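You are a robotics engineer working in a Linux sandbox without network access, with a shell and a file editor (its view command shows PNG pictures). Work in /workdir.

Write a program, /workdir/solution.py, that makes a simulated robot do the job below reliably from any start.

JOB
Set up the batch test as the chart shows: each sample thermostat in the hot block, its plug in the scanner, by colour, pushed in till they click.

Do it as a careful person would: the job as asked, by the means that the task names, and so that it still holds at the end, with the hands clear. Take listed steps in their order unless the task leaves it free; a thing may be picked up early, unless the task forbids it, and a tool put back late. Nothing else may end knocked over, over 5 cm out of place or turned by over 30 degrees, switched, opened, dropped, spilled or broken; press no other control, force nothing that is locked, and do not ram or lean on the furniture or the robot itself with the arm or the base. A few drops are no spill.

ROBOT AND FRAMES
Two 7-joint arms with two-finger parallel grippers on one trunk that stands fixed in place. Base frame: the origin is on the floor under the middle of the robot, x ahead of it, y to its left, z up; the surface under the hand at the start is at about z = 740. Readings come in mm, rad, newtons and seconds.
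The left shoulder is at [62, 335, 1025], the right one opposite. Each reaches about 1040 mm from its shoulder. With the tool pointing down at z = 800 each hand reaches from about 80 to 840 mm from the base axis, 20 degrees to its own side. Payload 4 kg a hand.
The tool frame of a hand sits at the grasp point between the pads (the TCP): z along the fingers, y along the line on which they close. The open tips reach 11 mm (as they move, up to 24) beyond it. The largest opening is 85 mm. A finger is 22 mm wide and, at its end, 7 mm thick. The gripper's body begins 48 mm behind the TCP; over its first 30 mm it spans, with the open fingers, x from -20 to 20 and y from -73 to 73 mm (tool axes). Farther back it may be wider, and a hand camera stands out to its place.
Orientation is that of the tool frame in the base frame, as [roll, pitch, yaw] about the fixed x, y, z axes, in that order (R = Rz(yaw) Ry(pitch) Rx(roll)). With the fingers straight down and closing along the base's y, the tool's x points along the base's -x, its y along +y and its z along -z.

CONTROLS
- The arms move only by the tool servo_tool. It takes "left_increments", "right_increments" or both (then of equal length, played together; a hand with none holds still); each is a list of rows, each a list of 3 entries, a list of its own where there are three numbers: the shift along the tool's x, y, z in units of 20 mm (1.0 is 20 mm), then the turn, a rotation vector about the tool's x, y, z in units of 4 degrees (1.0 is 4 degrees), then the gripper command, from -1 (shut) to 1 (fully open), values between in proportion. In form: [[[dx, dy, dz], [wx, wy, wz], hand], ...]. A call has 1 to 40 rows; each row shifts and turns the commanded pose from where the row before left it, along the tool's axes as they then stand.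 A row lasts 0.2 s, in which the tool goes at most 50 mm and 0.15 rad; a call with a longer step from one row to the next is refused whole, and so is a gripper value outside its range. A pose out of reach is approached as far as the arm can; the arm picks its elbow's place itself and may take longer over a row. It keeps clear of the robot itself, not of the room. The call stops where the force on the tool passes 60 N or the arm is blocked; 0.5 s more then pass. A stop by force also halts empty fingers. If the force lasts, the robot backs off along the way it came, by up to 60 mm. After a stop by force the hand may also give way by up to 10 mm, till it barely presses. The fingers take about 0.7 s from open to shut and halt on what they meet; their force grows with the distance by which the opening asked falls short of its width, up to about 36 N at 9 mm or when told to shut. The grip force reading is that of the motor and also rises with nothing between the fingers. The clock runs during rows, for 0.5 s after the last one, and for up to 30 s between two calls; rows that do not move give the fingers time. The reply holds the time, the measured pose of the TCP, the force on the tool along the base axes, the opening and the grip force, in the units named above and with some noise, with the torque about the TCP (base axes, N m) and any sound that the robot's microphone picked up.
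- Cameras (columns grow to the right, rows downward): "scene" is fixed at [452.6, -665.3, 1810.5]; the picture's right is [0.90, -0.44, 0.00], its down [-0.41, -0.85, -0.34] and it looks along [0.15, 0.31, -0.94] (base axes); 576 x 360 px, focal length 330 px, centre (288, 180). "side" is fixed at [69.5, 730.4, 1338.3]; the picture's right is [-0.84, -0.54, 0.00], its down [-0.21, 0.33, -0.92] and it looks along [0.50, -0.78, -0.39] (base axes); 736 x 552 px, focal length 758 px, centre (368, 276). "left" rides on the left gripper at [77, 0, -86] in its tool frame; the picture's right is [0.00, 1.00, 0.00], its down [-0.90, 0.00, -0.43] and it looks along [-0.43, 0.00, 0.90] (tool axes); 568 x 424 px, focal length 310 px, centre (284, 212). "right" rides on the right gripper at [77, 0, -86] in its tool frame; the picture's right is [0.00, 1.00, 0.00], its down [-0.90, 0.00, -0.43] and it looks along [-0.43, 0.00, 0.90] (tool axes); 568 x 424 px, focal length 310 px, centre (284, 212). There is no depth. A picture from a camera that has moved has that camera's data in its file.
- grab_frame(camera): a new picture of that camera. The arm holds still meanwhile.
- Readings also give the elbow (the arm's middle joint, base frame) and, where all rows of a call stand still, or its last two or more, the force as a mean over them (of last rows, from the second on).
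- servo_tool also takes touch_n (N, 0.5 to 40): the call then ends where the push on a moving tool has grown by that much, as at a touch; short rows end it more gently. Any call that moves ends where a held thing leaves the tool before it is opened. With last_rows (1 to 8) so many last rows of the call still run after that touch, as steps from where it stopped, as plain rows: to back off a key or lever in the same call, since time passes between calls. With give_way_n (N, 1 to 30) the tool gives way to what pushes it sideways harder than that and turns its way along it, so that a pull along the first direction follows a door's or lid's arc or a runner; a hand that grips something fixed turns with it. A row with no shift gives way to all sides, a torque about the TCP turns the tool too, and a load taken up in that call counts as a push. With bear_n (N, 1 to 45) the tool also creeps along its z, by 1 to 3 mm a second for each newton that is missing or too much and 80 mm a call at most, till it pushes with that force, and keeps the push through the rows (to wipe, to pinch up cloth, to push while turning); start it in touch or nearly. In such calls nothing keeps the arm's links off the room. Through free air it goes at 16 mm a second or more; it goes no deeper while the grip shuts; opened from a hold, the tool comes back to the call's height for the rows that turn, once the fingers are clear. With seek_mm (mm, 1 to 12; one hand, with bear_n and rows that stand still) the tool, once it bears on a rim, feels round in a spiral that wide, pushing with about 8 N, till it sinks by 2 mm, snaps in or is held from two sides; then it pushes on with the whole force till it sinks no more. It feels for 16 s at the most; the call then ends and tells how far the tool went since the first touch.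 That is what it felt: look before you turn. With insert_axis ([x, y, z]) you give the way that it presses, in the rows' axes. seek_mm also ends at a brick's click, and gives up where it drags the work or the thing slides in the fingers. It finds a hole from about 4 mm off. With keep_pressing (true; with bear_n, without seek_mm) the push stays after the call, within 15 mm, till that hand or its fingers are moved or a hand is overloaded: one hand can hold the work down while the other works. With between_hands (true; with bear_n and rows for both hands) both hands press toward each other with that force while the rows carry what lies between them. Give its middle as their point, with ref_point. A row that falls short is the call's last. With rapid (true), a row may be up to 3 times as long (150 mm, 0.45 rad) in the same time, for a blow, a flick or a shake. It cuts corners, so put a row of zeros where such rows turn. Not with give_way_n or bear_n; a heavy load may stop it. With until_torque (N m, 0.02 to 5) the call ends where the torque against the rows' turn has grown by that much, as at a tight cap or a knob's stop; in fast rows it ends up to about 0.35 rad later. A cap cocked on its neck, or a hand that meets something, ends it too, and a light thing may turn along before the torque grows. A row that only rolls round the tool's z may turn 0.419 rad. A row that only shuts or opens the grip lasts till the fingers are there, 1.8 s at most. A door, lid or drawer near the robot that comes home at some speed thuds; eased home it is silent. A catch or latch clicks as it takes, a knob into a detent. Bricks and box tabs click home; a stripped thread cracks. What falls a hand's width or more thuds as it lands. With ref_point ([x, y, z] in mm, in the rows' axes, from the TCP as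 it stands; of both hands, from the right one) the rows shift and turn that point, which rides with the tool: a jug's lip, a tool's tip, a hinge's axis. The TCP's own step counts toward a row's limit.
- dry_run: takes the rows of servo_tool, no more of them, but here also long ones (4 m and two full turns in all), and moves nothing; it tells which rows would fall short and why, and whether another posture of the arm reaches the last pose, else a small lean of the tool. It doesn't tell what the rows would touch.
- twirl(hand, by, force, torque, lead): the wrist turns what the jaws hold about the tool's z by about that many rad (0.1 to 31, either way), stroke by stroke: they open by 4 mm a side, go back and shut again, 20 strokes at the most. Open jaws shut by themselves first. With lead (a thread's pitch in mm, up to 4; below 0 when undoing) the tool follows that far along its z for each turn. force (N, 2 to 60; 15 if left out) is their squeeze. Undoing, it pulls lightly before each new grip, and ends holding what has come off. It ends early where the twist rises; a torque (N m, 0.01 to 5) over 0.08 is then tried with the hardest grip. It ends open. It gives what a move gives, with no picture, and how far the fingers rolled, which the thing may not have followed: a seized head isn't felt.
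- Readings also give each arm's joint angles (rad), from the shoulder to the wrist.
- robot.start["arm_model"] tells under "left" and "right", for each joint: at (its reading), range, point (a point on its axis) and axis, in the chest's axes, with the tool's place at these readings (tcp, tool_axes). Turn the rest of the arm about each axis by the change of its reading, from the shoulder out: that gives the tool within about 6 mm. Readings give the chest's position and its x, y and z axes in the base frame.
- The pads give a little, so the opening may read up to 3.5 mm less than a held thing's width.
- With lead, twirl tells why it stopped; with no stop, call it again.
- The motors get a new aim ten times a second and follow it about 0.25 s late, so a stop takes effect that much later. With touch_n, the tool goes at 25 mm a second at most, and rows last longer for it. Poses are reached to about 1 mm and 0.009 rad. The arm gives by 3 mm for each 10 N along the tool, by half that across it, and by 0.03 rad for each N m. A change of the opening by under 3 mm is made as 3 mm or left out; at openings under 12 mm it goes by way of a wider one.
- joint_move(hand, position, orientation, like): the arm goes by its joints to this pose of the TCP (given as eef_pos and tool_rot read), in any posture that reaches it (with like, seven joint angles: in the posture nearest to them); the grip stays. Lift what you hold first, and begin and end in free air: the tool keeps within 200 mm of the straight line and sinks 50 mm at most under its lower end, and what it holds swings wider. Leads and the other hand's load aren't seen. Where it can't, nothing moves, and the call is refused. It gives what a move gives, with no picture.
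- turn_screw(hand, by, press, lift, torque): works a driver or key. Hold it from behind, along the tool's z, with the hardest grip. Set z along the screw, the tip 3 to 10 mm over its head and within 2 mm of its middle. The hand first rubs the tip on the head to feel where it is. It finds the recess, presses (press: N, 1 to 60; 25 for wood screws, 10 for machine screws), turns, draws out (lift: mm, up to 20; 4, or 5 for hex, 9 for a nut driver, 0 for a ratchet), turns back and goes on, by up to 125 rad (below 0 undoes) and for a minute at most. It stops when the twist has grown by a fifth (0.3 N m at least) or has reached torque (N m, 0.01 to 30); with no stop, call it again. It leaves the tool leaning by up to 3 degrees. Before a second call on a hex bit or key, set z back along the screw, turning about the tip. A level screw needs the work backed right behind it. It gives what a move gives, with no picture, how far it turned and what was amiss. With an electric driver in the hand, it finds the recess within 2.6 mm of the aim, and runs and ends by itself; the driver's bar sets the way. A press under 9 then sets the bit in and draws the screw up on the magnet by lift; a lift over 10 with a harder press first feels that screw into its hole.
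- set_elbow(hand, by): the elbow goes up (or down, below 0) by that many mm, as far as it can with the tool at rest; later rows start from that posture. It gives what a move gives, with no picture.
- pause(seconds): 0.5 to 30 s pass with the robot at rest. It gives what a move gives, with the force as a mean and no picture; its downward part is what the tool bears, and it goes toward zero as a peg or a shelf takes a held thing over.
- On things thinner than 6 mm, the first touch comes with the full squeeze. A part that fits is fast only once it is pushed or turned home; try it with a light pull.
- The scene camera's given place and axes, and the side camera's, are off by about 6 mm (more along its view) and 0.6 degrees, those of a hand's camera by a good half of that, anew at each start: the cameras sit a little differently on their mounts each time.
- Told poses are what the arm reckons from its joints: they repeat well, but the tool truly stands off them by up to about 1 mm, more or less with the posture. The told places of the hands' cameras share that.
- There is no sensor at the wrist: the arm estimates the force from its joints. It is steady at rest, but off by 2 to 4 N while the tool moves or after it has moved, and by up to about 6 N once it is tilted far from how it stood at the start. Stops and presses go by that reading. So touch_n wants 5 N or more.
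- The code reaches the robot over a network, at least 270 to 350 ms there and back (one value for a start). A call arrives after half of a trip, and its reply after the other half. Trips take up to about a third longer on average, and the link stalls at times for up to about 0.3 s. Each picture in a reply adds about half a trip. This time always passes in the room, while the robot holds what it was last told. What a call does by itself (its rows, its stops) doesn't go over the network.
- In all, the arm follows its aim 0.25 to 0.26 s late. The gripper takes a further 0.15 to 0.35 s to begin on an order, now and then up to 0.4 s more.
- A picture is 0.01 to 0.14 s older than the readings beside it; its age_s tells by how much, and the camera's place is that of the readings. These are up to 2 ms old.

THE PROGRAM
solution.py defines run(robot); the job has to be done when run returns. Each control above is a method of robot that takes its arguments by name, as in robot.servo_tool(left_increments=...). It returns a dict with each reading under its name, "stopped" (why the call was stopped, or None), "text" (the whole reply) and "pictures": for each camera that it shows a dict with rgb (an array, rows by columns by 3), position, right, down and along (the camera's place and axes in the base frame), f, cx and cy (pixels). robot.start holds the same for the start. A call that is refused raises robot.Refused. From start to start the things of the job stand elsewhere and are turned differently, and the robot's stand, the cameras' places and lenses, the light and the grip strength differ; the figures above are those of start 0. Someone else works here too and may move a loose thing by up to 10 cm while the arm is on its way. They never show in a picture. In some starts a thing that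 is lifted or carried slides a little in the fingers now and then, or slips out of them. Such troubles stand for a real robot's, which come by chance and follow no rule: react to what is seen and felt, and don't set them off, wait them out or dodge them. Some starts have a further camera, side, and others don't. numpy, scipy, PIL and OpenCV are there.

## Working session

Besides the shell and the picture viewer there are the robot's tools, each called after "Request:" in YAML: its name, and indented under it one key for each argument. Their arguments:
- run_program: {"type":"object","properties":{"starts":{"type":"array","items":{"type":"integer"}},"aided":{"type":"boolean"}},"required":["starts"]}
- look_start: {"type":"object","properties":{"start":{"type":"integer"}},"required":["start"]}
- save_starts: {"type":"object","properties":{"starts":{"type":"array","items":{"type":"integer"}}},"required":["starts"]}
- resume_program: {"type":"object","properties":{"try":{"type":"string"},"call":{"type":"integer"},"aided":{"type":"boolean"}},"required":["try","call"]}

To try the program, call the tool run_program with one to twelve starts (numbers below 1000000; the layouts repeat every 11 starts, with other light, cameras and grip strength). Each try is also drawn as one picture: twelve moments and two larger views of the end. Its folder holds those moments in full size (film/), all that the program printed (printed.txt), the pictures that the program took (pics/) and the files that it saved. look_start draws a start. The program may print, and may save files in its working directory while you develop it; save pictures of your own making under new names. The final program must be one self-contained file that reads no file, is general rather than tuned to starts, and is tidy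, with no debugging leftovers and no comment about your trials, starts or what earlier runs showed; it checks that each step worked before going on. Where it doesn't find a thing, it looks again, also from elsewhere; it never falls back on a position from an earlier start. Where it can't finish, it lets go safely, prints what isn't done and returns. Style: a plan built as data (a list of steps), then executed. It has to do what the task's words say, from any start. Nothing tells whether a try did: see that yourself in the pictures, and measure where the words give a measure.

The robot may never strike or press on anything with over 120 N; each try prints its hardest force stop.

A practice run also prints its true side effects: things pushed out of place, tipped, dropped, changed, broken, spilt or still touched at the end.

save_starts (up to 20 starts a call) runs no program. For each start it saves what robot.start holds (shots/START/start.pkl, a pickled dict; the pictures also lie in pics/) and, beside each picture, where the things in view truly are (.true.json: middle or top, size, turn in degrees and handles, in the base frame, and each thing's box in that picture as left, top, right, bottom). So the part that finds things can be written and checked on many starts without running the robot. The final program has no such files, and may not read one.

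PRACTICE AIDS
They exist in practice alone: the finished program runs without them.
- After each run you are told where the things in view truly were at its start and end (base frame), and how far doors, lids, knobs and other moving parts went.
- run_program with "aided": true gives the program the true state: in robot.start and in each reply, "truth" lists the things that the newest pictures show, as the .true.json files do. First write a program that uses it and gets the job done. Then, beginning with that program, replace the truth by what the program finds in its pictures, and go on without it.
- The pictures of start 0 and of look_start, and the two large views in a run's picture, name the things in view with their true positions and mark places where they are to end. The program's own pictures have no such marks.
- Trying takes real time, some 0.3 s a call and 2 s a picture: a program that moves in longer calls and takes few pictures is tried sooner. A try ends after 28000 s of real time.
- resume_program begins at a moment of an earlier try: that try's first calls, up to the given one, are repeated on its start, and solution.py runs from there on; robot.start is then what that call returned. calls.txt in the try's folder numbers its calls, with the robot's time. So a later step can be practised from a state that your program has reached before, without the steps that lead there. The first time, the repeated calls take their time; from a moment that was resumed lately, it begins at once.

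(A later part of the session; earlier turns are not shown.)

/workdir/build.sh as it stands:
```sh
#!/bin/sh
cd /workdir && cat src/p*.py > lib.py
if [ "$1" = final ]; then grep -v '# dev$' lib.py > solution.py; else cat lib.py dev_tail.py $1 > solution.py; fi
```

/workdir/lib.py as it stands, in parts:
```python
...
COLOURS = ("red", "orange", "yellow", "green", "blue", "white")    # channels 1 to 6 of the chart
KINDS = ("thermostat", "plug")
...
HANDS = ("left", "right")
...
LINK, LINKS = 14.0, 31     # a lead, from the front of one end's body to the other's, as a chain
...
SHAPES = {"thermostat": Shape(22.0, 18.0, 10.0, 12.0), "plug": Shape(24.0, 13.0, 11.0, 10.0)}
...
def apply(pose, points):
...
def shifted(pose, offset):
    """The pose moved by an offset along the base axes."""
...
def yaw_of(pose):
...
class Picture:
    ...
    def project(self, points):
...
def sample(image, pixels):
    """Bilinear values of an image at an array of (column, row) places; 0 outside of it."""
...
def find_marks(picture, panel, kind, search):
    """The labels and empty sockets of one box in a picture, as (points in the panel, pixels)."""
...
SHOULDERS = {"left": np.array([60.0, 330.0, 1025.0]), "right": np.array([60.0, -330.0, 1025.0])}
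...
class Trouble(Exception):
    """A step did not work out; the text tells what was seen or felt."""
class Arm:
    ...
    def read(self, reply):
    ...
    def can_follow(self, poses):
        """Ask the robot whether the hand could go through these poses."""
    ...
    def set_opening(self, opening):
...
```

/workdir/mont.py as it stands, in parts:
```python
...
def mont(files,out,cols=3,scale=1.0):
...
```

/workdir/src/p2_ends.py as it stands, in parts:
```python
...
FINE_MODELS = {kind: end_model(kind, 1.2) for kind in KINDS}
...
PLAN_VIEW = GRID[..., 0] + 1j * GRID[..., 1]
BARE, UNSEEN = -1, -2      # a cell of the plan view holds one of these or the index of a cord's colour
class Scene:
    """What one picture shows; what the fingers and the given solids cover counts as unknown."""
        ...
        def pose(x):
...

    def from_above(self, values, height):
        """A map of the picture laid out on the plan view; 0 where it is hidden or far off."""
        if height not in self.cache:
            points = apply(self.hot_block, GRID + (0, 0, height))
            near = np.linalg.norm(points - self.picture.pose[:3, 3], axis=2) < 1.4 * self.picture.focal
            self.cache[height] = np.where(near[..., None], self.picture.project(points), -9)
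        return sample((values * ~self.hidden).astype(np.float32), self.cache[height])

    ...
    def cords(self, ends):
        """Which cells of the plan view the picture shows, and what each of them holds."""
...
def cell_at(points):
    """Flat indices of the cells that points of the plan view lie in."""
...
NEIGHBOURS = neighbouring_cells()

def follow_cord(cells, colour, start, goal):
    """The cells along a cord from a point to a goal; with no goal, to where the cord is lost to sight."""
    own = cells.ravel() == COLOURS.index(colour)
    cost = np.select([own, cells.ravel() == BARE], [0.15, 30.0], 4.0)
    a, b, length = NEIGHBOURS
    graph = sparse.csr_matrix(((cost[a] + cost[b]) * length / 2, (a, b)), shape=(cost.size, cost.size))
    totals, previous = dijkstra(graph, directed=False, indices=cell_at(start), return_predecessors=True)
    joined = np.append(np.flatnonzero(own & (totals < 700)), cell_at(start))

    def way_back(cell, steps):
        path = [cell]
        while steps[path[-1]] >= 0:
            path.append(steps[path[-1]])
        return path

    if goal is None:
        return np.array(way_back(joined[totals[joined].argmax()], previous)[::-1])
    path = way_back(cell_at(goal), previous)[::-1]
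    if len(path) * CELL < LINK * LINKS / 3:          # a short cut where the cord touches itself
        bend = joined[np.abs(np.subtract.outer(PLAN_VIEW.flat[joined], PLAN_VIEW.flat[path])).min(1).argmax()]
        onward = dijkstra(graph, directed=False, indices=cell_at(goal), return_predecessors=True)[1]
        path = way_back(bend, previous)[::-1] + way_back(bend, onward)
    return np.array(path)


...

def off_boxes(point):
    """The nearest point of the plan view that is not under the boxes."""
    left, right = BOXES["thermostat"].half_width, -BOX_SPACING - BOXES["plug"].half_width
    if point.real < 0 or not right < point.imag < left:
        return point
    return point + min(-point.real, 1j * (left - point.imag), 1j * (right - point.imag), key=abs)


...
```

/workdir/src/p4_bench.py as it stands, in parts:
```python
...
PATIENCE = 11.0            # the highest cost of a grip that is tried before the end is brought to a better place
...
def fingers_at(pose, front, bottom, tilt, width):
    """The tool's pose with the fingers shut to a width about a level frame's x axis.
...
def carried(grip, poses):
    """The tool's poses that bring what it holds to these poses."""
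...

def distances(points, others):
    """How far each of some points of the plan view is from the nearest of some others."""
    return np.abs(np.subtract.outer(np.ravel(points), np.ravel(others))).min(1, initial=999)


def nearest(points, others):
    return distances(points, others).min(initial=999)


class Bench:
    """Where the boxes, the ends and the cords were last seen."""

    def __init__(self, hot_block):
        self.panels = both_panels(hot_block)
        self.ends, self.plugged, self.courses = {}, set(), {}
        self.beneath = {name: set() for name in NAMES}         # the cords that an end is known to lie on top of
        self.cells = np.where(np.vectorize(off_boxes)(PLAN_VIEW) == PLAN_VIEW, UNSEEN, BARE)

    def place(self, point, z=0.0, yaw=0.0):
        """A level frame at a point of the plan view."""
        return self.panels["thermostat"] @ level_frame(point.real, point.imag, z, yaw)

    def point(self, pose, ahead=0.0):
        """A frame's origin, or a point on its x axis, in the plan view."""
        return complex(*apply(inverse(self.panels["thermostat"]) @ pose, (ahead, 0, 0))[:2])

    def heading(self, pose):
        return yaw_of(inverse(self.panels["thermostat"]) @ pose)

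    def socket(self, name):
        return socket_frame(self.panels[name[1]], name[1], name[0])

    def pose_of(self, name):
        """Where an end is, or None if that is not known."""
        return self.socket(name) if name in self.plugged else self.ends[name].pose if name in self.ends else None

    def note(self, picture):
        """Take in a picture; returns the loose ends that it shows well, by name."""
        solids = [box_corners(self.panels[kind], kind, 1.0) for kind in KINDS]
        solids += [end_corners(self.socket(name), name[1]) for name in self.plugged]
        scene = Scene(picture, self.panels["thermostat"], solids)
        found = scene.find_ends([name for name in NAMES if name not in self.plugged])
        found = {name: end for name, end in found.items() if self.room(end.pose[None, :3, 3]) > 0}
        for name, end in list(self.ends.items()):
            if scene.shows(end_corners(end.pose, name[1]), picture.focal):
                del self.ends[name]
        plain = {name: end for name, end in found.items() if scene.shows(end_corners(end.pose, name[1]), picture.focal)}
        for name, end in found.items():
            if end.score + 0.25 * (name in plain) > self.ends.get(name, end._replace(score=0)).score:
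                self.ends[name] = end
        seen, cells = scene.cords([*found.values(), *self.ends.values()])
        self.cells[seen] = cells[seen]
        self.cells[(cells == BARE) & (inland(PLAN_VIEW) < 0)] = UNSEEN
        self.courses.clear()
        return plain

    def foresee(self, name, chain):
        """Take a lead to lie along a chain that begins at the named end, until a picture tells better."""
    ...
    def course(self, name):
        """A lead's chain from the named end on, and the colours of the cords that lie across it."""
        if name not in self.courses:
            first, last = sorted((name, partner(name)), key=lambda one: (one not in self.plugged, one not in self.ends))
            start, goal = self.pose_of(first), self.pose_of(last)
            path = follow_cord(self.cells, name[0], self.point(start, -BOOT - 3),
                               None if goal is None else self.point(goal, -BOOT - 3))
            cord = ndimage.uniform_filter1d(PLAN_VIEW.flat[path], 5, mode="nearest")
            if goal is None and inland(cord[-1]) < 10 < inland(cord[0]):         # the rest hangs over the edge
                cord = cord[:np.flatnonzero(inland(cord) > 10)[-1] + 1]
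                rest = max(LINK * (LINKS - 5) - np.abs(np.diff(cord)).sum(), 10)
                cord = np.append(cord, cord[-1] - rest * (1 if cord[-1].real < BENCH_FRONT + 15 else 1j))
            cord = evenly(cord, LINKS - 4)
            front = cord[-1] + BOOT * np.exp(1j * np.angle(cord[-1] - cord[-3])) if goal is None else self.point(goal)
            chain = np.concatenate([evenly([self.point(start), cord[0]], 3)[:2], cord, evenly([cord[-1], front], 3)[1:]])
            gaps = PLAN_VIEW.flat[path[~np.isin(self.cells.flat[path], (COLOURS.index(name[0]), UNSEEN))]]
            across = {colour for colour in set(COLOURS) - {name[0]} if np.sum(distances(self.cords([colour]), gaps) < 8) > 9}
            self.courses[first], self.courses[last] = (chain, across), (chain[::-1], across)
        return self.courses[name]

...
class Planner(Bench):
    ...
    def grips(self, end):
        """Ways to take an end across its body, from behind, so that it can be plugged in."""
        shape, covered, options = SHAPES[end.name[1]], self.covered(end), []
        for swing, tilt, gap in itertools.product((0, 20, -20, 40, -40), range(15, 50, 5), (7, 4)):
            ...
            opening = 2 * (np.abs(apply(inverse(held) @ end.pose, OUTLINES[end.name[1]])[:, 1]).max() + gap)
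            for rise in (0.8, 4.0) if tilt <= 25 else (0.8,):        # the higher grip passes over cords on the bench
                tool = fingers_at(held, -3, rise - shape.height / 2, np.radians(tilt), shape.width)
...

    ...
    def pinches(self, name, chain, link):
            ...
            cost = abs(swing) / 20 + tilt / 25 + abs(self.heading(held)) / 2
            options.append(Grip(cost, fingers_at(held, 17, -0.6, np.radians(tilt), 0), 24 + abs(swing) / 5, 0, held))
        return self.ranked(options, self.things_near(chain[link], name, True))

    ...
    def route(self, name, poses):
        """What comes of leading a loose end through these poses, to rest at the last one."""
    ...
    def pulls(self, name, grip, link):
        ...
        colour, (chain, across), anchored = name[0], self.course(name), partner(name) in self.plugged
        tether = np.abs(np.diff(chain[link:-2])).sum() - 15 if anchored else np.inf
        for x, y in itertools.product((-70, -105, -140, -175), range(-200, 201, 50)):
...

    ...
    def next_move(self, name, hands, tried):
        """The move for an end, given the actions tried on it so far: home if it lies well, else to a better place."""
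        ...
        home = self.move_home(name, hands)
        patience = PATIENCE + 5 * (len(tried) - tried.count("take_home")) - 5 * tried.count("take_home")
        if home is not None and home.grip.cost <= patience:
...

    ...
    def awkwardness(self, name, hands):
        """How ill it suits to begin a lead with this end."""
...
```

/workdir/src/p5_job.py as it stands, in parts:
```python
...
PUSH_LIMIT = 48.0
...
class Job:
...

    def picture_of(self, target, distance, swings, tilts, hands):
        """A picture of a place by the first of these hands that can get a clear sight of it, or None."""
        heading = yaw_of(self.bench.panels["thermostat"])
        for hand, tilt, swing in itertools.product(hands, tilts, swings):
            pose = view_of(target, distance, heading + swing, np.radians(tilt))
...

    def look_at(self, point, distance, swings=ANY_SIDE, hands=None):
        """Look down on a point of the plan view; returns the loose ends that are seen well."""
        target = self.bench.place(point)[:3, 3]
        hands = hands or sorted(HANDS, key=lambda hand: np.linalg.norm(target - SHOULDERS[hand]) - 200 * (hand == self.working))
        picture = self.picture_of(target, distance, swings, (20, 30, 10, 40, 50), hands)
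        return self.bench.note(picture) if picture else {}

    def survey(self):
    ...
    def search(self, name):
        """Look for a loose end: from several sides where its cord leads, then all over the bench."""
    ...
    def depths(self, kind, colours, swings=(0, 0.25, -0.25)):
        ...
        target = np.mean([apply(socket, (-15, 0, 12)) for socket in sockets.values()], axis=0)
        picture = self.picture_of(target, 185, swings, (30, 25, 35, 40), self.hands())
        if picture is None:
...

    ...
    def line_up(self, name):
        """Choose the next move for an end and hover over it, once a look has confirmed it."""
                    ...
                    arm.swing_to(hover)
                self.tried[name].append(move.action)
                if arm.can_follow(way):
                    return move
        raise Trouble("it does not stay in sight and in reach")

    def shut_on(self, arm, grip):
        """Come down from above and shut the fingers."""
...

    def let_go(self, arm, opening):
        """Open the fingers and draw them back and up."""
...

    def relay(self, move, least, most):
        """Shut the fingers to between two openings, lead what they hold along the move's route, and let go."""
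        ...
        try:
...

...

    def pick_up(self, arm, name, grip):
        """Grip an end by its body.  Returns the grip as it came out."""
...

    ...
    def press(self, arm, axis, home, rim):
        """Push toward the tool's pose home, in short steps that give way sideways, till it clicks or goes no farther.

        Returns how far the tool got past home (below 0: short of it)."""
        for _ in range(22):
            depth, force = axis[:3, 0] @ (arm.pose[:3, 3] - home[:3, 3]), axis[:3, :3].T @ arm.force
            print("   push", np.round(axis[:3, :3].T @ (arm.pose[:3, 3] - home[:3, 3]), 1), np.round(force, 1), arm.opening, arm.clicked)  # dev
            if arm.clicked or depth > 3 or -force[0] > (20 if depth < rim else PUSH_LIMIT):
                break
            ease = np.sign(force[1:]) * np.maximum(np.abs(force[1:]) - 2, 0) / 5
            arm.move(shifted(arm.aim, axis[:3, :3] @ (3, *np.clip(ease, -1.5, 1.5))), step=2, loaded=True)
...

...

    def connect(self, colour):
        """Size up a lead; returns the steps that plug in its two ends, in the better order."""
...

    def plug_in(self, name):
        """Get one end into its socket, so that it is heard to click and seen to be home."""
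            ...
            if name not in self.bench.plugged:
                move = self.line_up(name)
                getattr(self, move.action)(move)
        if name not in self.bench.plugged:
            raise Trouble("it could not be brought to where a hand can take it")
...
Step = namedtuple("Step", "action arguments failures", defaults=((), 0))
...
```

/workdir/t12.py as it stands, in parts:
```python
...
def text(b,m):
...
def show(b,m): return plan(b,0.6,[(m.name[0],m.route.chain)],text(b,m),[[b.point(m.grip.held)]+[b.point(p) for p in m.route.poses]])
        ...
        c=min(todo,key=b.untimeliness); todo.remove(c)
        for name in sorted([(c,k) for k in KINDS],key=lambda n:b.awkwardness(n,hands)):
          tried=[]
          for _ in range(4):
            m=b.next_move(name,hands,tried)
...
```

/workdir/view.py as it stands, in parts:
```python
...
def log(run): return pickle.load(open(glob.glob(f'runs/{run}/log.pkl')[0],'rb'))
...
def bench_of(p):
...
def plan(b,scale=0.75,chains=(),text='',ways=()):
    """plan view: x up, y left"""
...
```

View /workdir/v/a.png

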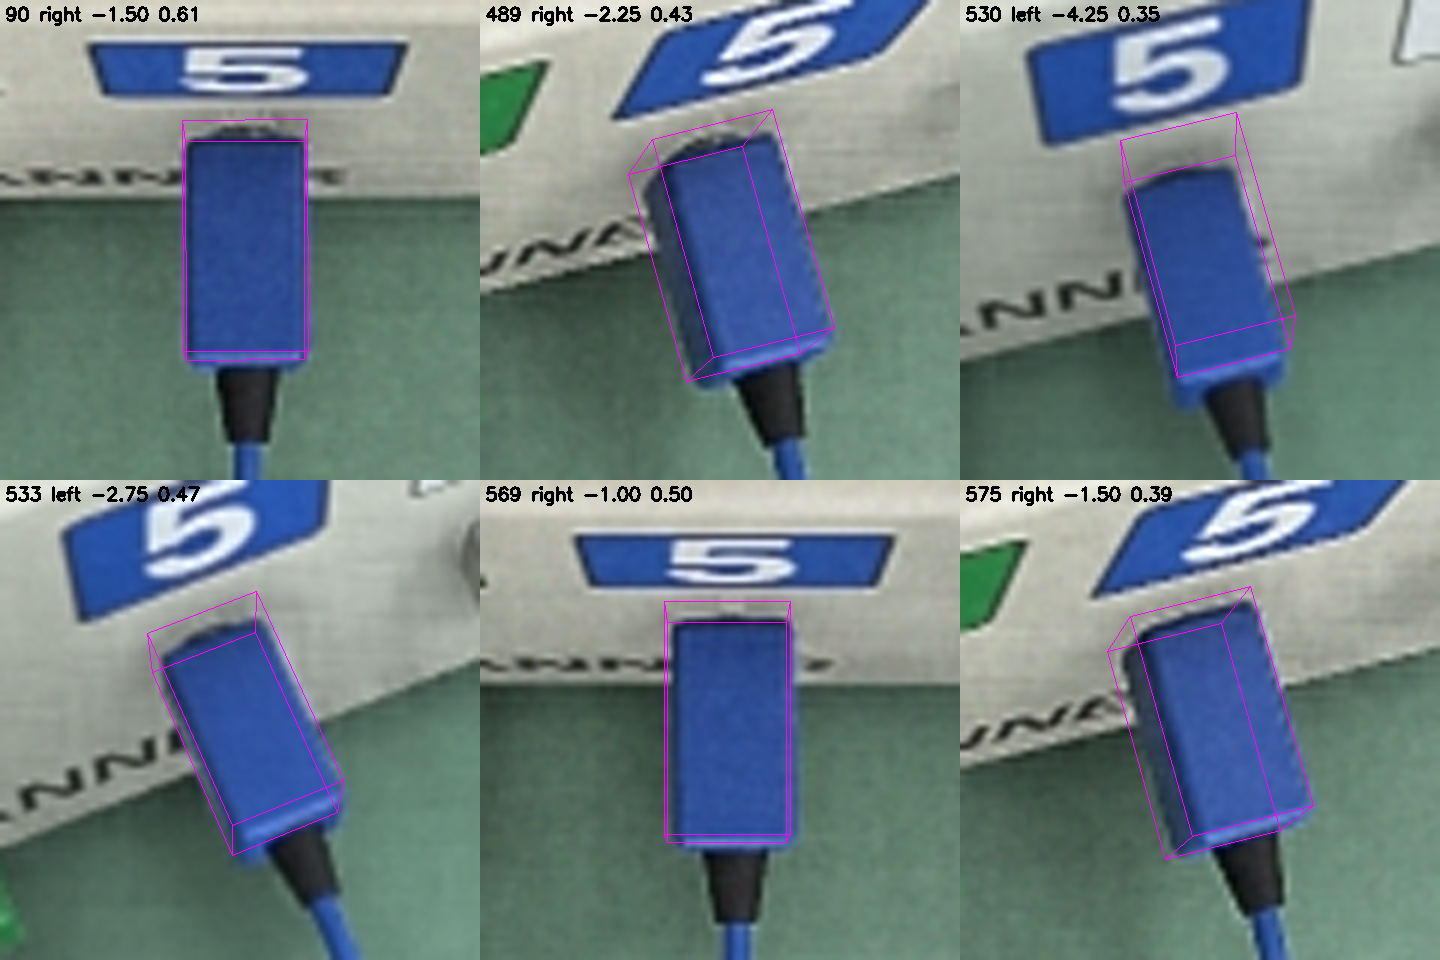

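```bash
cd /workdir && for r in 013_start3 013_start8; do awk '/plan .*take_home/{name=$1 $2} /   push/{last2=last; last=$0} /^ depths/{ if(last!="") print name, last2, "|", last, "|", $0; last=""}' runs/$r/dev.txt | sed "s/  */ /g; s/push//g; s/False//; s/depths [a-z]* //" | cut -c1-170; done
```

```text
('blue','thermostat')  [-4.3 0.4 0.3] [-12.5 -1.8 3.2] 18.1  |  [0.1 0.4 0. ] [-11. -0.7 2.3] 18.1 True | {'blue': (-0.25, 0.61)}
('blue','plug')  [-4.5 0.3 -0.2] [-7.9 0.3 0.9] 12.7  |  [-1.7 0.4 0.3] [-9. 0.4 0.9] 12.7 True | {'blue': (-1.5, 0.61)}
('orange','plug')  [-2.8 0.2 1. ] [-12.3 -1.5 4.8] 13.2  |  [0.7 0.2 0.5] [-8.6 -1.3 2.6] 13.2 True | {'orange': (0.0, 0.52)}
('orange','thermostat')  [-2.3 0.6 0.3] [-14.1 -4.8 3. ] 18.1  |  [0.7 0.5 0.5] [-14.2 -3.4 3.1] 18.1 True | {'orange': (0.5, 0.46)}
('white','plug')  [-3.8 0.6 -0.3] [-7.8 2.4 2.3] 12.7  |  [-0.2 0.6 -0.3] [-5.6 2.8 1.2] 12.7 True | {'white': (0.25, 0.64)}
('white','thermostat')  [-2.2 0.2 0.1] [-8.7 -1.6 2.9] 18.1  |  [-0.9 0. 0.1] [-11.9 -1.5 4.7] 18.1 True | {'white': (-0.5, 0.67)}
('green','plug')  [-4.3 -0.2 0.6] [-20.1 0.9 7. ] 12.7  |  [0.1 0.1 0.3] [-17. 1.8 4.1] 12.7 True | {'green': (-0.5, 0.44)}
('green','thermostat')  [-4.3 0.2 -0.2] [-10.8 -2.4 3.9] 18.1  |  [-1.1 0.3 -0.1] [-9.9 -1.7 2.3] 18.1 True | {'green': (0.25, 0.49)}
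('red','plug')  [-4.2 0. -1. ] [-15.4 -1.2 3.4] 12.7  |  [ 0.1 -0.2 -0.8] [-12.9 -0.3 2.7] 12.7 True | {'red': (0.75, 0.51)}
('yellow','plug')  [-4.5 0.2 0.4] [-15.3 0.5 5.4] 12.7  |  [-1. 0.3 0.2] [-14.1 -0.1 5.3] 12.7 True | {'yellow': (-1.0, 0.46)}
('yellow','thermostat')  [-3.5 -0.2 0.4] [-13.9 -3.4 4.2] 18.1  |  [1.1 0.2 0.3] [-11.7 -1.6 2.2] 18.1 True | {'yellow': (0.5, 0.45)}
('red','thermostat')  [-2.9 0.5 0.6] [-11.5 2.9 4.1] 18.1  |  [-0.9 0.4 0.3] [-15.5 2.2 4.8] 18.1 True | {'red': (0.25, 0.51)}
('red','thermostat')  [ 2.7 -0. -1.1] [-25.6 1.5 6.2] 2.0  |  [ 2.9 0. -0.9] [-26.3 2.4 4.9] 2.0 False | {'blue': (-1.0, 0.5)}
('orange','plug')  [-2.8 0.1 0.3] [-12.4 -0.7 2.4] 13.2  |  [0.4 0.2 0.4] [-13.7 -2. 3.4] 13.2 True | {'orange': (0.0, 0.48)}
('orange','thermostat')  [-0.4 0.2 -0. ] [-18.6 -3.5 2.5] 18.0  |  [ 1.3 0.6 -0. ] [-21.3 -4.8 2.7] 18.0 True | {'orange': (-0.25, 0.44)}
('blue','thermostat')  [-2.3 0.2 0.7] [-16.6 -1.2 3. ] 18.0  |  [0.5 0.4 0.4] [-17.5 -0.4 3.7] 18.0 True | {'blue': (0.0, 0.6)}
('blue','plug')  [-3.8 -0. 0.4] [-21.8 -1.2 4.7] 12.8  |  [ 0.1 -0.2 0.4] [-20.9 -2.2 4.1] 12.8 True | {'blue': (-0.5, 0.56)}
('white','plug')  [-4.2 -0.2 0.1] [-16.9 -0.5 5.7] 12.8  |  [-1.3 0.2 0.2] [-16.2 -1.6 3.1] 12.8 True | {'white': (-1.0, 0.62)}
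('white','thermostat')  [-4.2 0.1 -0. ] [-10.3 -1.6 2.2] 18.0  |  [-1.2 0.3 -0.2] [-10.1 -1.6 1.6] 18.0 True | {'white': (-1.0, 0.68)}
('red','thermostat')  [-3.7 0.2 0.1] [-13.4 -4.4 3.3] 18.0  |  [-0.7 -0. -0. ] [-12.4 -2.6 1.1] 18.0 True | {'red': (0.0, 0.51)}
('green','plug')  [-4.3 -0.1 0.4] [-16.9 -0.2 5.4] 12.8  |  [-0.2 0.2 0.5] [-16.9 -1.5 4.8] 12.8 True | {'green': (0.0, 0.44)}
('green','thermostat')  [-4.2 0.2 -0.1] [-14.7 -2.6 4.1] 18.0  |  [-0.7 -0.1 -0.1] [-14.1 -1.8 2.1] 18.0 True | {'green': (-0.25, 0.5)}
('yellow','plug')  [-3.3 -0.2 0.9] [-21. -0.7 5.6] 12.8  |  [ 0.4 -0.2 0.9] [-17.8 -1.1 2.2] 12.8 True | {'yellow': (-0.25, 0.45)}
('yellow','thermostat')  [-3.3 0.2 0.5] [-12.5 -3.5 3.3] 18.0  |  [0.1 0.2 0.2] [-11.5 -2.1 3. ] 18.0 True | {'yellow': (-0.25, 0.44)}
```

```bash
cd /workdir && cat > ed.py <<'EOF'
class Ed:
    def __init__(s,f): s.f='src/'+f; s.t=open(s.f).read()
    def rep(s,a,b):
        assert s.t.count(a)==1,(s.t.count(a),a); s.t=s.t.replace(a,b); return s
    def between(s,a,b,new):
        assert s.t.count(a)==1,(s.t.count(a),a); i=s.t.index(a); j=s.t.index(b,i); s.t=s.t[:i]+new+s.t[j:]; return s
    def save(s): open(s.f,'w').write(s.t)
EOF
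python - <<'EOF'
from ed import Ed
e=Ed('p2_ends.py')
e.between('def follow_cord(','def off_boxes(','''def distances(points, others):
    """How far each of some points of the plan view is from the nearest of some others."""
    return np.abs(np.subtract.outer(np.ravel(points), np.ravel(others))).min(1, initial=999)


def nearest(points, others):
    return distances(points, others).min(initial=999)


def length_of(points):
    return np.abs(np.diff(points)).sum()


def evenly(points, count):
    """So many points, equally spaced along a line of points."""
    along = np.concatenate([[0], np.cumsum(np.abs(np.diff(points)))])
    return np.interp(np.linspace(0, along[-1], count), along, points)


def bending(points):
    links = np.diff(evenly(points, LINKS))
    return np.sum(np.angle(links[1:] * links[:-1].conj()) ** 2)


def cheapest_ways(cost, origin):
    """What it costs to get to each cell from a point, and a function that gives the way to a point."""
    a, b, length = NEIGHBOURS
    graph = sparse.csr_matrix(((cost[a] + cost[b]) * length / 2, (a, b)), shape=(cost.size, cost.size))
    totals, previous = dijkstra(graph, directed=False, indices=cell_at(origin), return_predecessors=True)

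    def way_to(point):
        way = [cell_at(point)]
        while previous[way[-1]] >= 0:
            way.append(previous[way[-1]])
        return PLAN_VIEW.flat[way[::-1]]

    return totals, way_to


def follow_cord(cells, colour, start, goal):
    """The points along a cord from a start to a goal; with no goal, to where the cord is lost to sight."""
    own = cells.ravel() == COLOURS.index(colour)
    cost = np.select([own, cells.ravel() == BARE], [0.15, 30.0], 4.0)
    totals, way_to = cheapest_ways(cost, start)
    joined = np.append(PLAN_VIEW.ravel()[own & (totals < 700)], start)
    if goal is None:
        return way_to(joined[totals[cell_at(joined)].argmax()])
    direct = way_to(goal)
    aside = distances(joined, direct)
    if length_of(direct) > 0.72 * LINK * LINKS or aside.max() < 15:
        return direct
    # That was a short cut where the cord crosses or touches itself: go out to the far bend and back by the other strand.
    out = way_to(joined[aside.argmax()])
    shared = np.sum(distances(out, direct) < 3)
    cost[cell_at(joined[(distances(joined, out[shared + 2:-5]) < 4) & (aside > 5)])] = 3.0
    back = cheapest_ways(cost, out[-1])[1](goal)
    loop, rest = np.split(back, [np.sum(distances(back, direct) >= 3)])
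    loop = np.append(out[shared:], loop)
    return min((np.concatenate([out[:shared], way, rest]) for way in (loop, loop[::-1])), key=bending)


''')
e.save()
e=Ed('p4_bench.py')
e.between('def distances(points, others):','class Bench:','')
e.rep('''            cord = ndimage.uniform_filter1d(PLAN_VIEW.flat[path], 5, mode="nearest")''','''            cord = ndimage.uniform_filter1d(path, 5, mode="nearest")''')
e.rep('''np.abs(np.diff(cord)).sum(), 10)''','''length_of(cord), 10)''')
e.rep('''gaps = PLAN_VIEW.flat[path[~np.isin(self.cells.flat[path], (COLOURS.index(name[0]), UNSEEN))]]''','''gaps = path[~np.isin(self.cells.flat[cell_at(path)], (COLOURS.index(name[0]), UNSEEN))]''')
e.rep('''tether = np.abs(np.diff(chain[link:-2])).sum() - 15''','''tether = length_of(chain[link:-2]) - 15''')
e.rep('''for rise in (0.8, 4.0) if tilt <= 25 else (0.8,):        # the higher''','''for rise in (0.8, 4.0) if tilt <= 25 and not swing else (0.8,):        # the higher''')
e.rep('''fingers_at(held, 17, -0.6, np.radians(tilt), 0)''','''fingers_at(held, 17, -1.5, np.radians(tilt), 0)''')
e.rep('''patience = PATIENCE + 5 * (len(tried) - tried.count("take_home")) - 5 * tried.count("take_home")''','''patience = PATIENCE + 5 * (tried.count("shift") + tried.count("draw") - tried.count("take_home"))''')
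e.save()

e=Ed('p5_job.py')
e.rep('''    def picture_of(self, target, distance, swings, tilts, hands):
        """A picture of a place by the first of these hands that can get a clear sight of it, or None."""
        heading = yaw_of(self.bench.panels["thermostat"])
''','''    def picture_of(self, target, distance, swings, tilts, hands=None):
        """A picture of a place by the first of these hands that can get a clear sight of it, or None."""
        heading = yaw_of(self.bench.panels["thermostat"])
        hands = hands or sorted(HANDS, key=lambda hand: np.linalg.norm(target - SHOULDERS[hand]) - 150 * (hand == self.working))
''')
e.rep('''        target = self.bench.place(point)[:3, 3]
        hands = hands or sorted(HANDS, key=lambda hand: np.linalg.norm(target - SHOULDERS[hand]) - 200 * (hand == self.working))
        picture = self.picture_of(target, distance, swings, (20, 30, 10, 40, 50), hands)
''','''        picture = self.picture_of(self.bench.place(point)[:3, 3], distance, swings, (20, 30, 10, 40, 50), hands)
''')
e.rep('''(30, 25, 35, 40), self.hands())''','''(30, 25, 35, 40))''')
e.rep('''        self.bench.note(picture)
        scene = Scene(''','''        marks, pixels = find_marks(picture, self.bench.panels[kind], kind, 5)
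        if len(marks) > 2:         # the labels show by how much the hand truly stands off its reading
            picture.centre += np.median(pixels - picture.project(apply(self.bench.panels[kind], marks)), axis=0)
        print(" marks", len(marks), picture.centre)  # dev
        self.bench.note(picture)
        scene = Scene(''')
e.rep('''                self.tried[name].append(move.action)
                if arm.can_follow(way):
                    return move
''','''                if arm.can_follow(way):
                    return move
                self.tried[name].append(move.action)
''')
e.between('    def shut_on(','    def let_go(','''    def come_down(self, arm, tool):
        """Lower the open fingers to a pose, by touch for the last part of the way."""
        stopped = arm.move(shifted(tool, (0, 0, 16)), step=15)
        for _ in range(3):
            if not stopped and np.linalg.norm(arm.pose[:3, 3] - tool[:3, 3]) > 1.3:
                arm.aim = arm.pose
                stopped = arm.move(tool, step=4, touch_n=8)
        if arm.pose[2, 3] > tool[2, 3] + 3.5:
            raise Trouble("the fingers met something on the way down")

    def shut_on(self, arm, grip):
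        arm.set_opening(grip.opening)
        self.come_down(arm, grip.tool)
        arm.set_opening(0)

    def pinch(self, arm, grip):
        """Shut the fingers on a cord.  One that sinks into the pads may cling to them, so it is taken anew."""
        self.shut_on(arm, grip)
        for along in (5, -5, 9):
            if arm.opening < 0.6:
                arm.set_opening(16)
                self.come_down(arm, shifted(grip.tool, along * grip.held[:3, 0]))
                arm.set_opening(0)
                print("  pinched anew", arm.opening)  # dev

''')
e.between('    def relay(','    def pick_up(','''    def relay(self, move, take, least, most):
        """Take hold, see that the opening is between two limits, go along the move's route, and let go."""
        arm, way = self.arms[move.hand], carried(move.grip, move.route.poses)
        try:
            take(arm, move.grip)
            if not least <= arm.opening < most:
                raise Trouble(f"the fingers shut to {arm.opening:.1f} mm")
            stopped = arm.move(*way[:-1], step=10, touch_n=9)
            print("  relaid", stopped, arm.opening, arm.force)  # dev
            if not stopped:
                arm.move(way[-1], step=5, touch_n=7)
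                self.bench.foresee(move.name, move.route.chain)
        finally:
            self.let_go(arm, max(arm.opening + 12, 16))
            self.look_at(move.route.chain[2], 280)
        if stopped:
            raise Trouble(f"moving it to a better place: {stopped}")

    def draw(self, move):
        """Pinch the cord and pull it, so that the end trails to a free place."""
        self.relay(move, self.pinch, -np.inf, 7)

    def shift(self, move):
        """Lift an end a little by its body and lay it in a free place."""
        self.relay(move, self.shut_on, 8, move.grip.width + 3)

''')
e.rep('''        """Push toward the tool's pose home, in short steps that give way sideways, till it clicks or goes no farther.

        Returns how far the tool got past home (below 0: short of it)."""
        for _ in range(22):
''','''        """Push toward the tool's pose home, in short steps that give way sideways: a step past the click,
        or till it goes no farther.  Returns how far the tool got past home (below 0: short of it)."""
        past_click = False
        for _ in range(22):
''')
e.rep('''            if arm.clicked or depth > 3 or -force[0] > (20 if depth < rim else PUSH_LIMIT):
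                break
''','''            if past_click or depth > 3 or -force[0] > (20 if depth < rim else PUSH_LIMIT):
                break
            past_click = arm.clicked
''')
e.between('    def connect(self, colour):','    def plug_in(','''    def perform(self, move):
        self.tried[move.name].append(move.action)
        getattr(self, move.action)(move)

    def connect(self, colour):
        """Size up a lead; returns the steps that free its ends or plug them in, in the better order."""
        names = [(colour, kind) for kind in KINDS]
        for name in names:
            self.search(name)
        if all(name not in self.bench.ends for name in names):
            raise Trouble("the lead is nowhere to be seen")
        for name in names:
            move = self.bench.next_move(name, self.hands(), self.tried[name])
            if move is not None and move.action == "draw" and self.tried[name].count("free") < 3:
                self.tried[name].append("free")
                return [Step("free", (name,)), Step("connect", (colour,))]
        return [Step("plug_in", (name,)) for name in sorted(names, key=lambda name: self.bench.awkwardness(name, self.hands()))]

    def free(self, name):
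        """Draw an end by its cord while the other one is still loose, if a closer look bears out the need."""
        move = self.line_up(name)
        if move.action == "draw":
            self.perform(move)

''')
e.rep('''                move = self.line_up(name)
                getattr(self, move.action)(move)
''','''                self.perform(self.line_up(name))
''')
e.save()

s=open('t12.py').read()
s=s.replace('''        for name in sorted([(c,k) for k in KINDS],key=lambda n:b.awkwardness(n,hands)):
          tried=[]
''','''        T={k:[] for k in KINDS}
        for k in KINDS*2:
            m=b.next_move((c,k),hands,T[k])
            if m and m.action=='draw':
                T[k].append('draw'); hands.sort(key=lambda h:h!=m.hand); ims.append(show(b,m)); out.append(text(b,m)); b.foresee((c,k),m.route.chain)
        for name in sorted([(c,k) for k in KINDS],key=lambda n:b.awkwardness(n,hands)):
          tried=T[name[1]]
''')
open('t12.py','w').write(s)
EOF
./build.sh && python - <<'EOF'
from view import *
run='013_start8'; L=log(run); ims=[]
for n in (327,341,355):
    pic,p=picture(run,n,L); b=bench_of(p); b.note(pic)
    ims.append(plan(b,1.6,[(c,b.course((c,'plug'))[0]) for c in ('red','yellow')])[100:500,100:600])
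    ch=b.course(('red','plug'))[0]; print(length_of(ch),np.round(ch[::3]))
    m=b.next_move(('red','plug'),['right','left'],[]); print(m and (m.action,np.round(b.point(m.grip.held)),np.round([b.point(q) for q in m.route.poses]),m.route.cost))
mont(ims,'v/a.png',3)
EOF
python t12.py 0 3 4 8
```

```text
403.0999931291911 [  76.+170.j   34.+150.j   -6.+150.j  -45.+153.j  -74.+174.j -102.+200.j -129.+183.j -103.+157.j  -69.+144.j  -42.+115.j   -0.+105.j]
('draw', np.complex128(-18+151j), array([ -18.+151.j, -175.+101.j, -161.+106.j]), np.float64(2.3024447478483743))
415.5560442672847 [  75.+170.j   32.+150.j   -8.+151.j  -49.+152.j  -76.+175.j -105.+200.j -128.+178.j  -97.+157.j  -68.+140.j  -46.+110.j   -0.+105.j]
('draw', np.complex128(-92+197j), array([ -92.+197.j, -175.+197.j, -161.+197.j]), np.float64(4.346949628761227))
415.1246761928778 [  76.+170.j   33.+150.j   -8.+150.j  -48.+151.j  -75.+175.j -104.+200.j -129.+180.j  -99.+157.j  -67.+142.j  -44.+114.j   -0.+105.j]
('draw', np.complex128(-91+196j), array([ -91.+196.j, -175.+196.j, -161.+196.j]), np.float64(4.153051433368495))
0 19s op:R25sw40(8,0.0) [SHIFT ot:R12sw-90(0,1.5)] ot:R20(2,0.0) bt:R20(0,0.0) bp:R20(0,0.0) wt:R20(0,0.0) wp:R20(0,0.0) [SHIFT gp:R25sw-90(1,0.4)] gp:R20(0,0.0) gt:R20(0,0.0) [DRAW rt:R10(1,0.8)] rt:R20(0,0.1) rp:R20(0,0.0) [DRAW yp:R10sw-2(0,1.2)] yt:R25(1,0.0) yp:R20(0,0.0)
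3 18s bt:R20(0,0.0) bp:R15(1,0.0) op:R20sw40(9,0.1) ot:R15(1,0.0) wp:R20(0,0.0) [SHIFT wt:R12sw90(4,0.7)] wt:R20(0,0.1) gp:R20(0,0.1) gt:R20(0,0.1) [DRAW rt:R25sw17(1,4.8)] [DRAW rp:R40sw34(5,3.1)] rt:R20(2,0.6) rp:R20(7,0.0) yt:R45(5,0.0) yp:R25(1,0.1)
4 14s bp:R20(0,0.0) bt:R25sw-40(8,0.3) op:R30sw40(9,0.0) ot:L20(0,0.0) [DRAW rp:L10sw-49(2,3.5)] [SHIFT rt:L25sw-90(2,0.8)] rt:L20(0,0.0) rp:L20(0,0.1) yt:L20(0,0.0) yp:L20(0,0.0) gp:R20(0,0.0) gt:R20(0,0.0) [DRAW wt:R10(0,0.9)] wp:R20(0,0.1) wt:R20(0,0.0)
8 18s op:R20(0,0.0) ot:R20(0,0.0) bt:R20(0,0.0) bp:R15sw40(8,0.0) wp:R15(1,0.0) [SHIFT wt:R12sw90(5,1.0)] wt:R20(0,0.0) [DRAW rp:R10sw-25(0,1.0)] rt:R15(2,0.1) rp:R20(0,0.0) gp:R15(1,0.1) gt:R15(1,0.1) [DRAW yt:R40sw92(2,2.5)] [DRAW yt:R10sw18(1,1.5)] yt:R20(0,0.0) [SHIFT yp:R45(2,0.6)] yp:R25(1,0.1)
```

View /workdir/v/a.png

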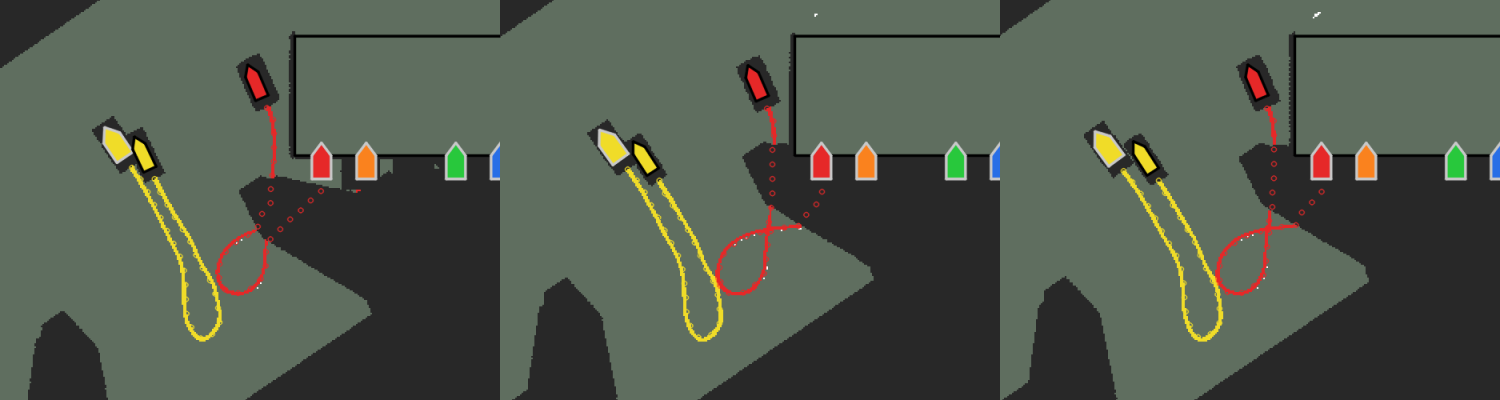

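```bash
cd /workdir && python - <<'EOF'
from ed import Ed
e=Ed('p2_ends.py')
e.between('    shared = np.sum(distances(out, direct) < 3)','def off_boxes(','''    cost[cell_at(joined[(distances(joined, out[:-5]) < 4) & (aside > 5)])] = 3.0
    way = evenly(np.append(out, cheapest_ways(cost, out[-1])[1](goal)), 240)
    crossings = np.argwhere(np.triu(np.abs(np.subtract.outer(way, way)) < 2.5, 30))
    return min([way] + [np.concatenate([way[:i], way[i:j][::-1], way[j:]]) for i, j in crossings], key=bending)


''')
e.rep('''    def from_above(self, values, height):''','''    def lies_over(self, colour, end):
        """Whether something of this colour shows on top of an end."""
        surfaces = ("paint",) if colour == "white" else ("paint", "metal")
        points = np.vstack([points for surface, _, points in FINE_MODELS[end.name[1]] if surface in surfaces])
        top = points[(points[:, 5] == 1) & (np.abs(points[:, 1]) < SHAPES[end.name[1]].width / 2 - 1.5), :3]
        return np.sum(sample(self.maps[colour], self.picture.project(apply(end.pose, top))) > 0.5) > 5

    def from_above(self, values, height):''')
e.save()
e=Ed('p4_bench.py')
e.rep('''        seen, cells = scene.cords(''','''        for name, end in plain.items():
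            self.beneath[name] = {colour for colour in COLOURS if not scene.lies_over(colour, end)}
        seen, cells = scene.cords(''')
e.save()
EOF
./build.sh && python - <<'EOF'
from view import *
run='013_start8'; L=log(run); ims=[]
for n in (327,341,355):
    pic,p=picture(run,n,L); b=bench_of(p); b.note(pic)
    ch=b.course(('red','plug'))[0]; print(length_of(ch),np.round(ch[::3]))
    print({k[0][0]+k[1][0]:set(COLOURS)-v-{k[0]} for k,v in b.beneath.items() if k in b.ends})
EOF
cat t11.py | head -40
```

```text
403.1496309027882 [  76.+170.j   34.+150.j   -5.+150.j  -44.+153.j  -74.+174.j -101.+200.j -129.+183.j -103.+157.j  -69.+143.j  -42.+115.j   -0.+105.j]
{'rp': {'green', 'blue', 'yellow', 'white', 'orange'}, 'yt': {'orange'}, 'yp': {'orange'}}
415.9635916111542 [  75.+170.j   33.+150.j   -8.+151.j  -49.+152.j  -76.+175.j -105.+201.j -128.+178.j  -97.+157.j  -68.+140.j  -46.+110.j   -0.+105.j]
{'rp': {'green', 'blue', 'yellow', 'white', 'orange'}, 'yt': {'orange'}, 'yp': set()}
415.28808174243443 [  76.+170.j   33.+150.j   -8.+150.j  -48.+151.j  -75.+175.j -103.+200.j -129.+180.j  -99.+157.j  -67.+142.j  -44.+114.j   -0.+105.j]
{'rp': {'green', 'blue', 'yellow', 'white', 'orange'}, 'yt': {'orange'}, 'yp': {'orange'}}
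"""survey offline for all layouts"""
from view import *
import time
RUNS={0:'007_start0',1:'008_start12',2:'008_start13',3:'009_start3',4:'009_start4',5:'008_start16',6:'008_start17',7:'007_start7',8:'009_start8',9:'008_start20',10:'008_start21'}
def surveyed(i):
    run=RUNS[i]; L=log(run); last=load(run,numbers(run)[-1]); b=bench_of(last); b.plugged=set()
    for n in numbers(run):
        if n>=70: break
        pic,p=picture(run,n,L)
        if 'survey' in p['names'] and 'calibrate' not in p['names']:
            b.note(pic.correct(last['job']['mounts'][p['hand']]))
    return b
if __name__=='__main__':
    ims=[]
    for i in [int(a) for a in sys.argv[1:]] or RUNS:
        t=time.time(); b=surveyed(i); t1=time.time()
        pickle.dump((b.panels,{k:tuple(v) for k,v in b.ends.items()},b.cells),open(f'v/bench{i}.pkl','wb'))
        ch=[(c,b.course((c,'plug'))[0]) for c in COLOURS]
        print(i,len(b.ends),'missing',[n for n in NAMES if n not in b.ends],'%.1f %.1f'%(t1-t,time.time()-t1),[(c[0],round(np.abs(np.diff(x)).sum()),b.course((c,'plug'))[1]) for c,x in ch])
        ims.append(plan(b,0.95,ch,str(i)))
    mont(ims[:6],'v/a.png',2); 
    if len(ims)>6: mont(ims[6:],'v/b.png',2)
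```

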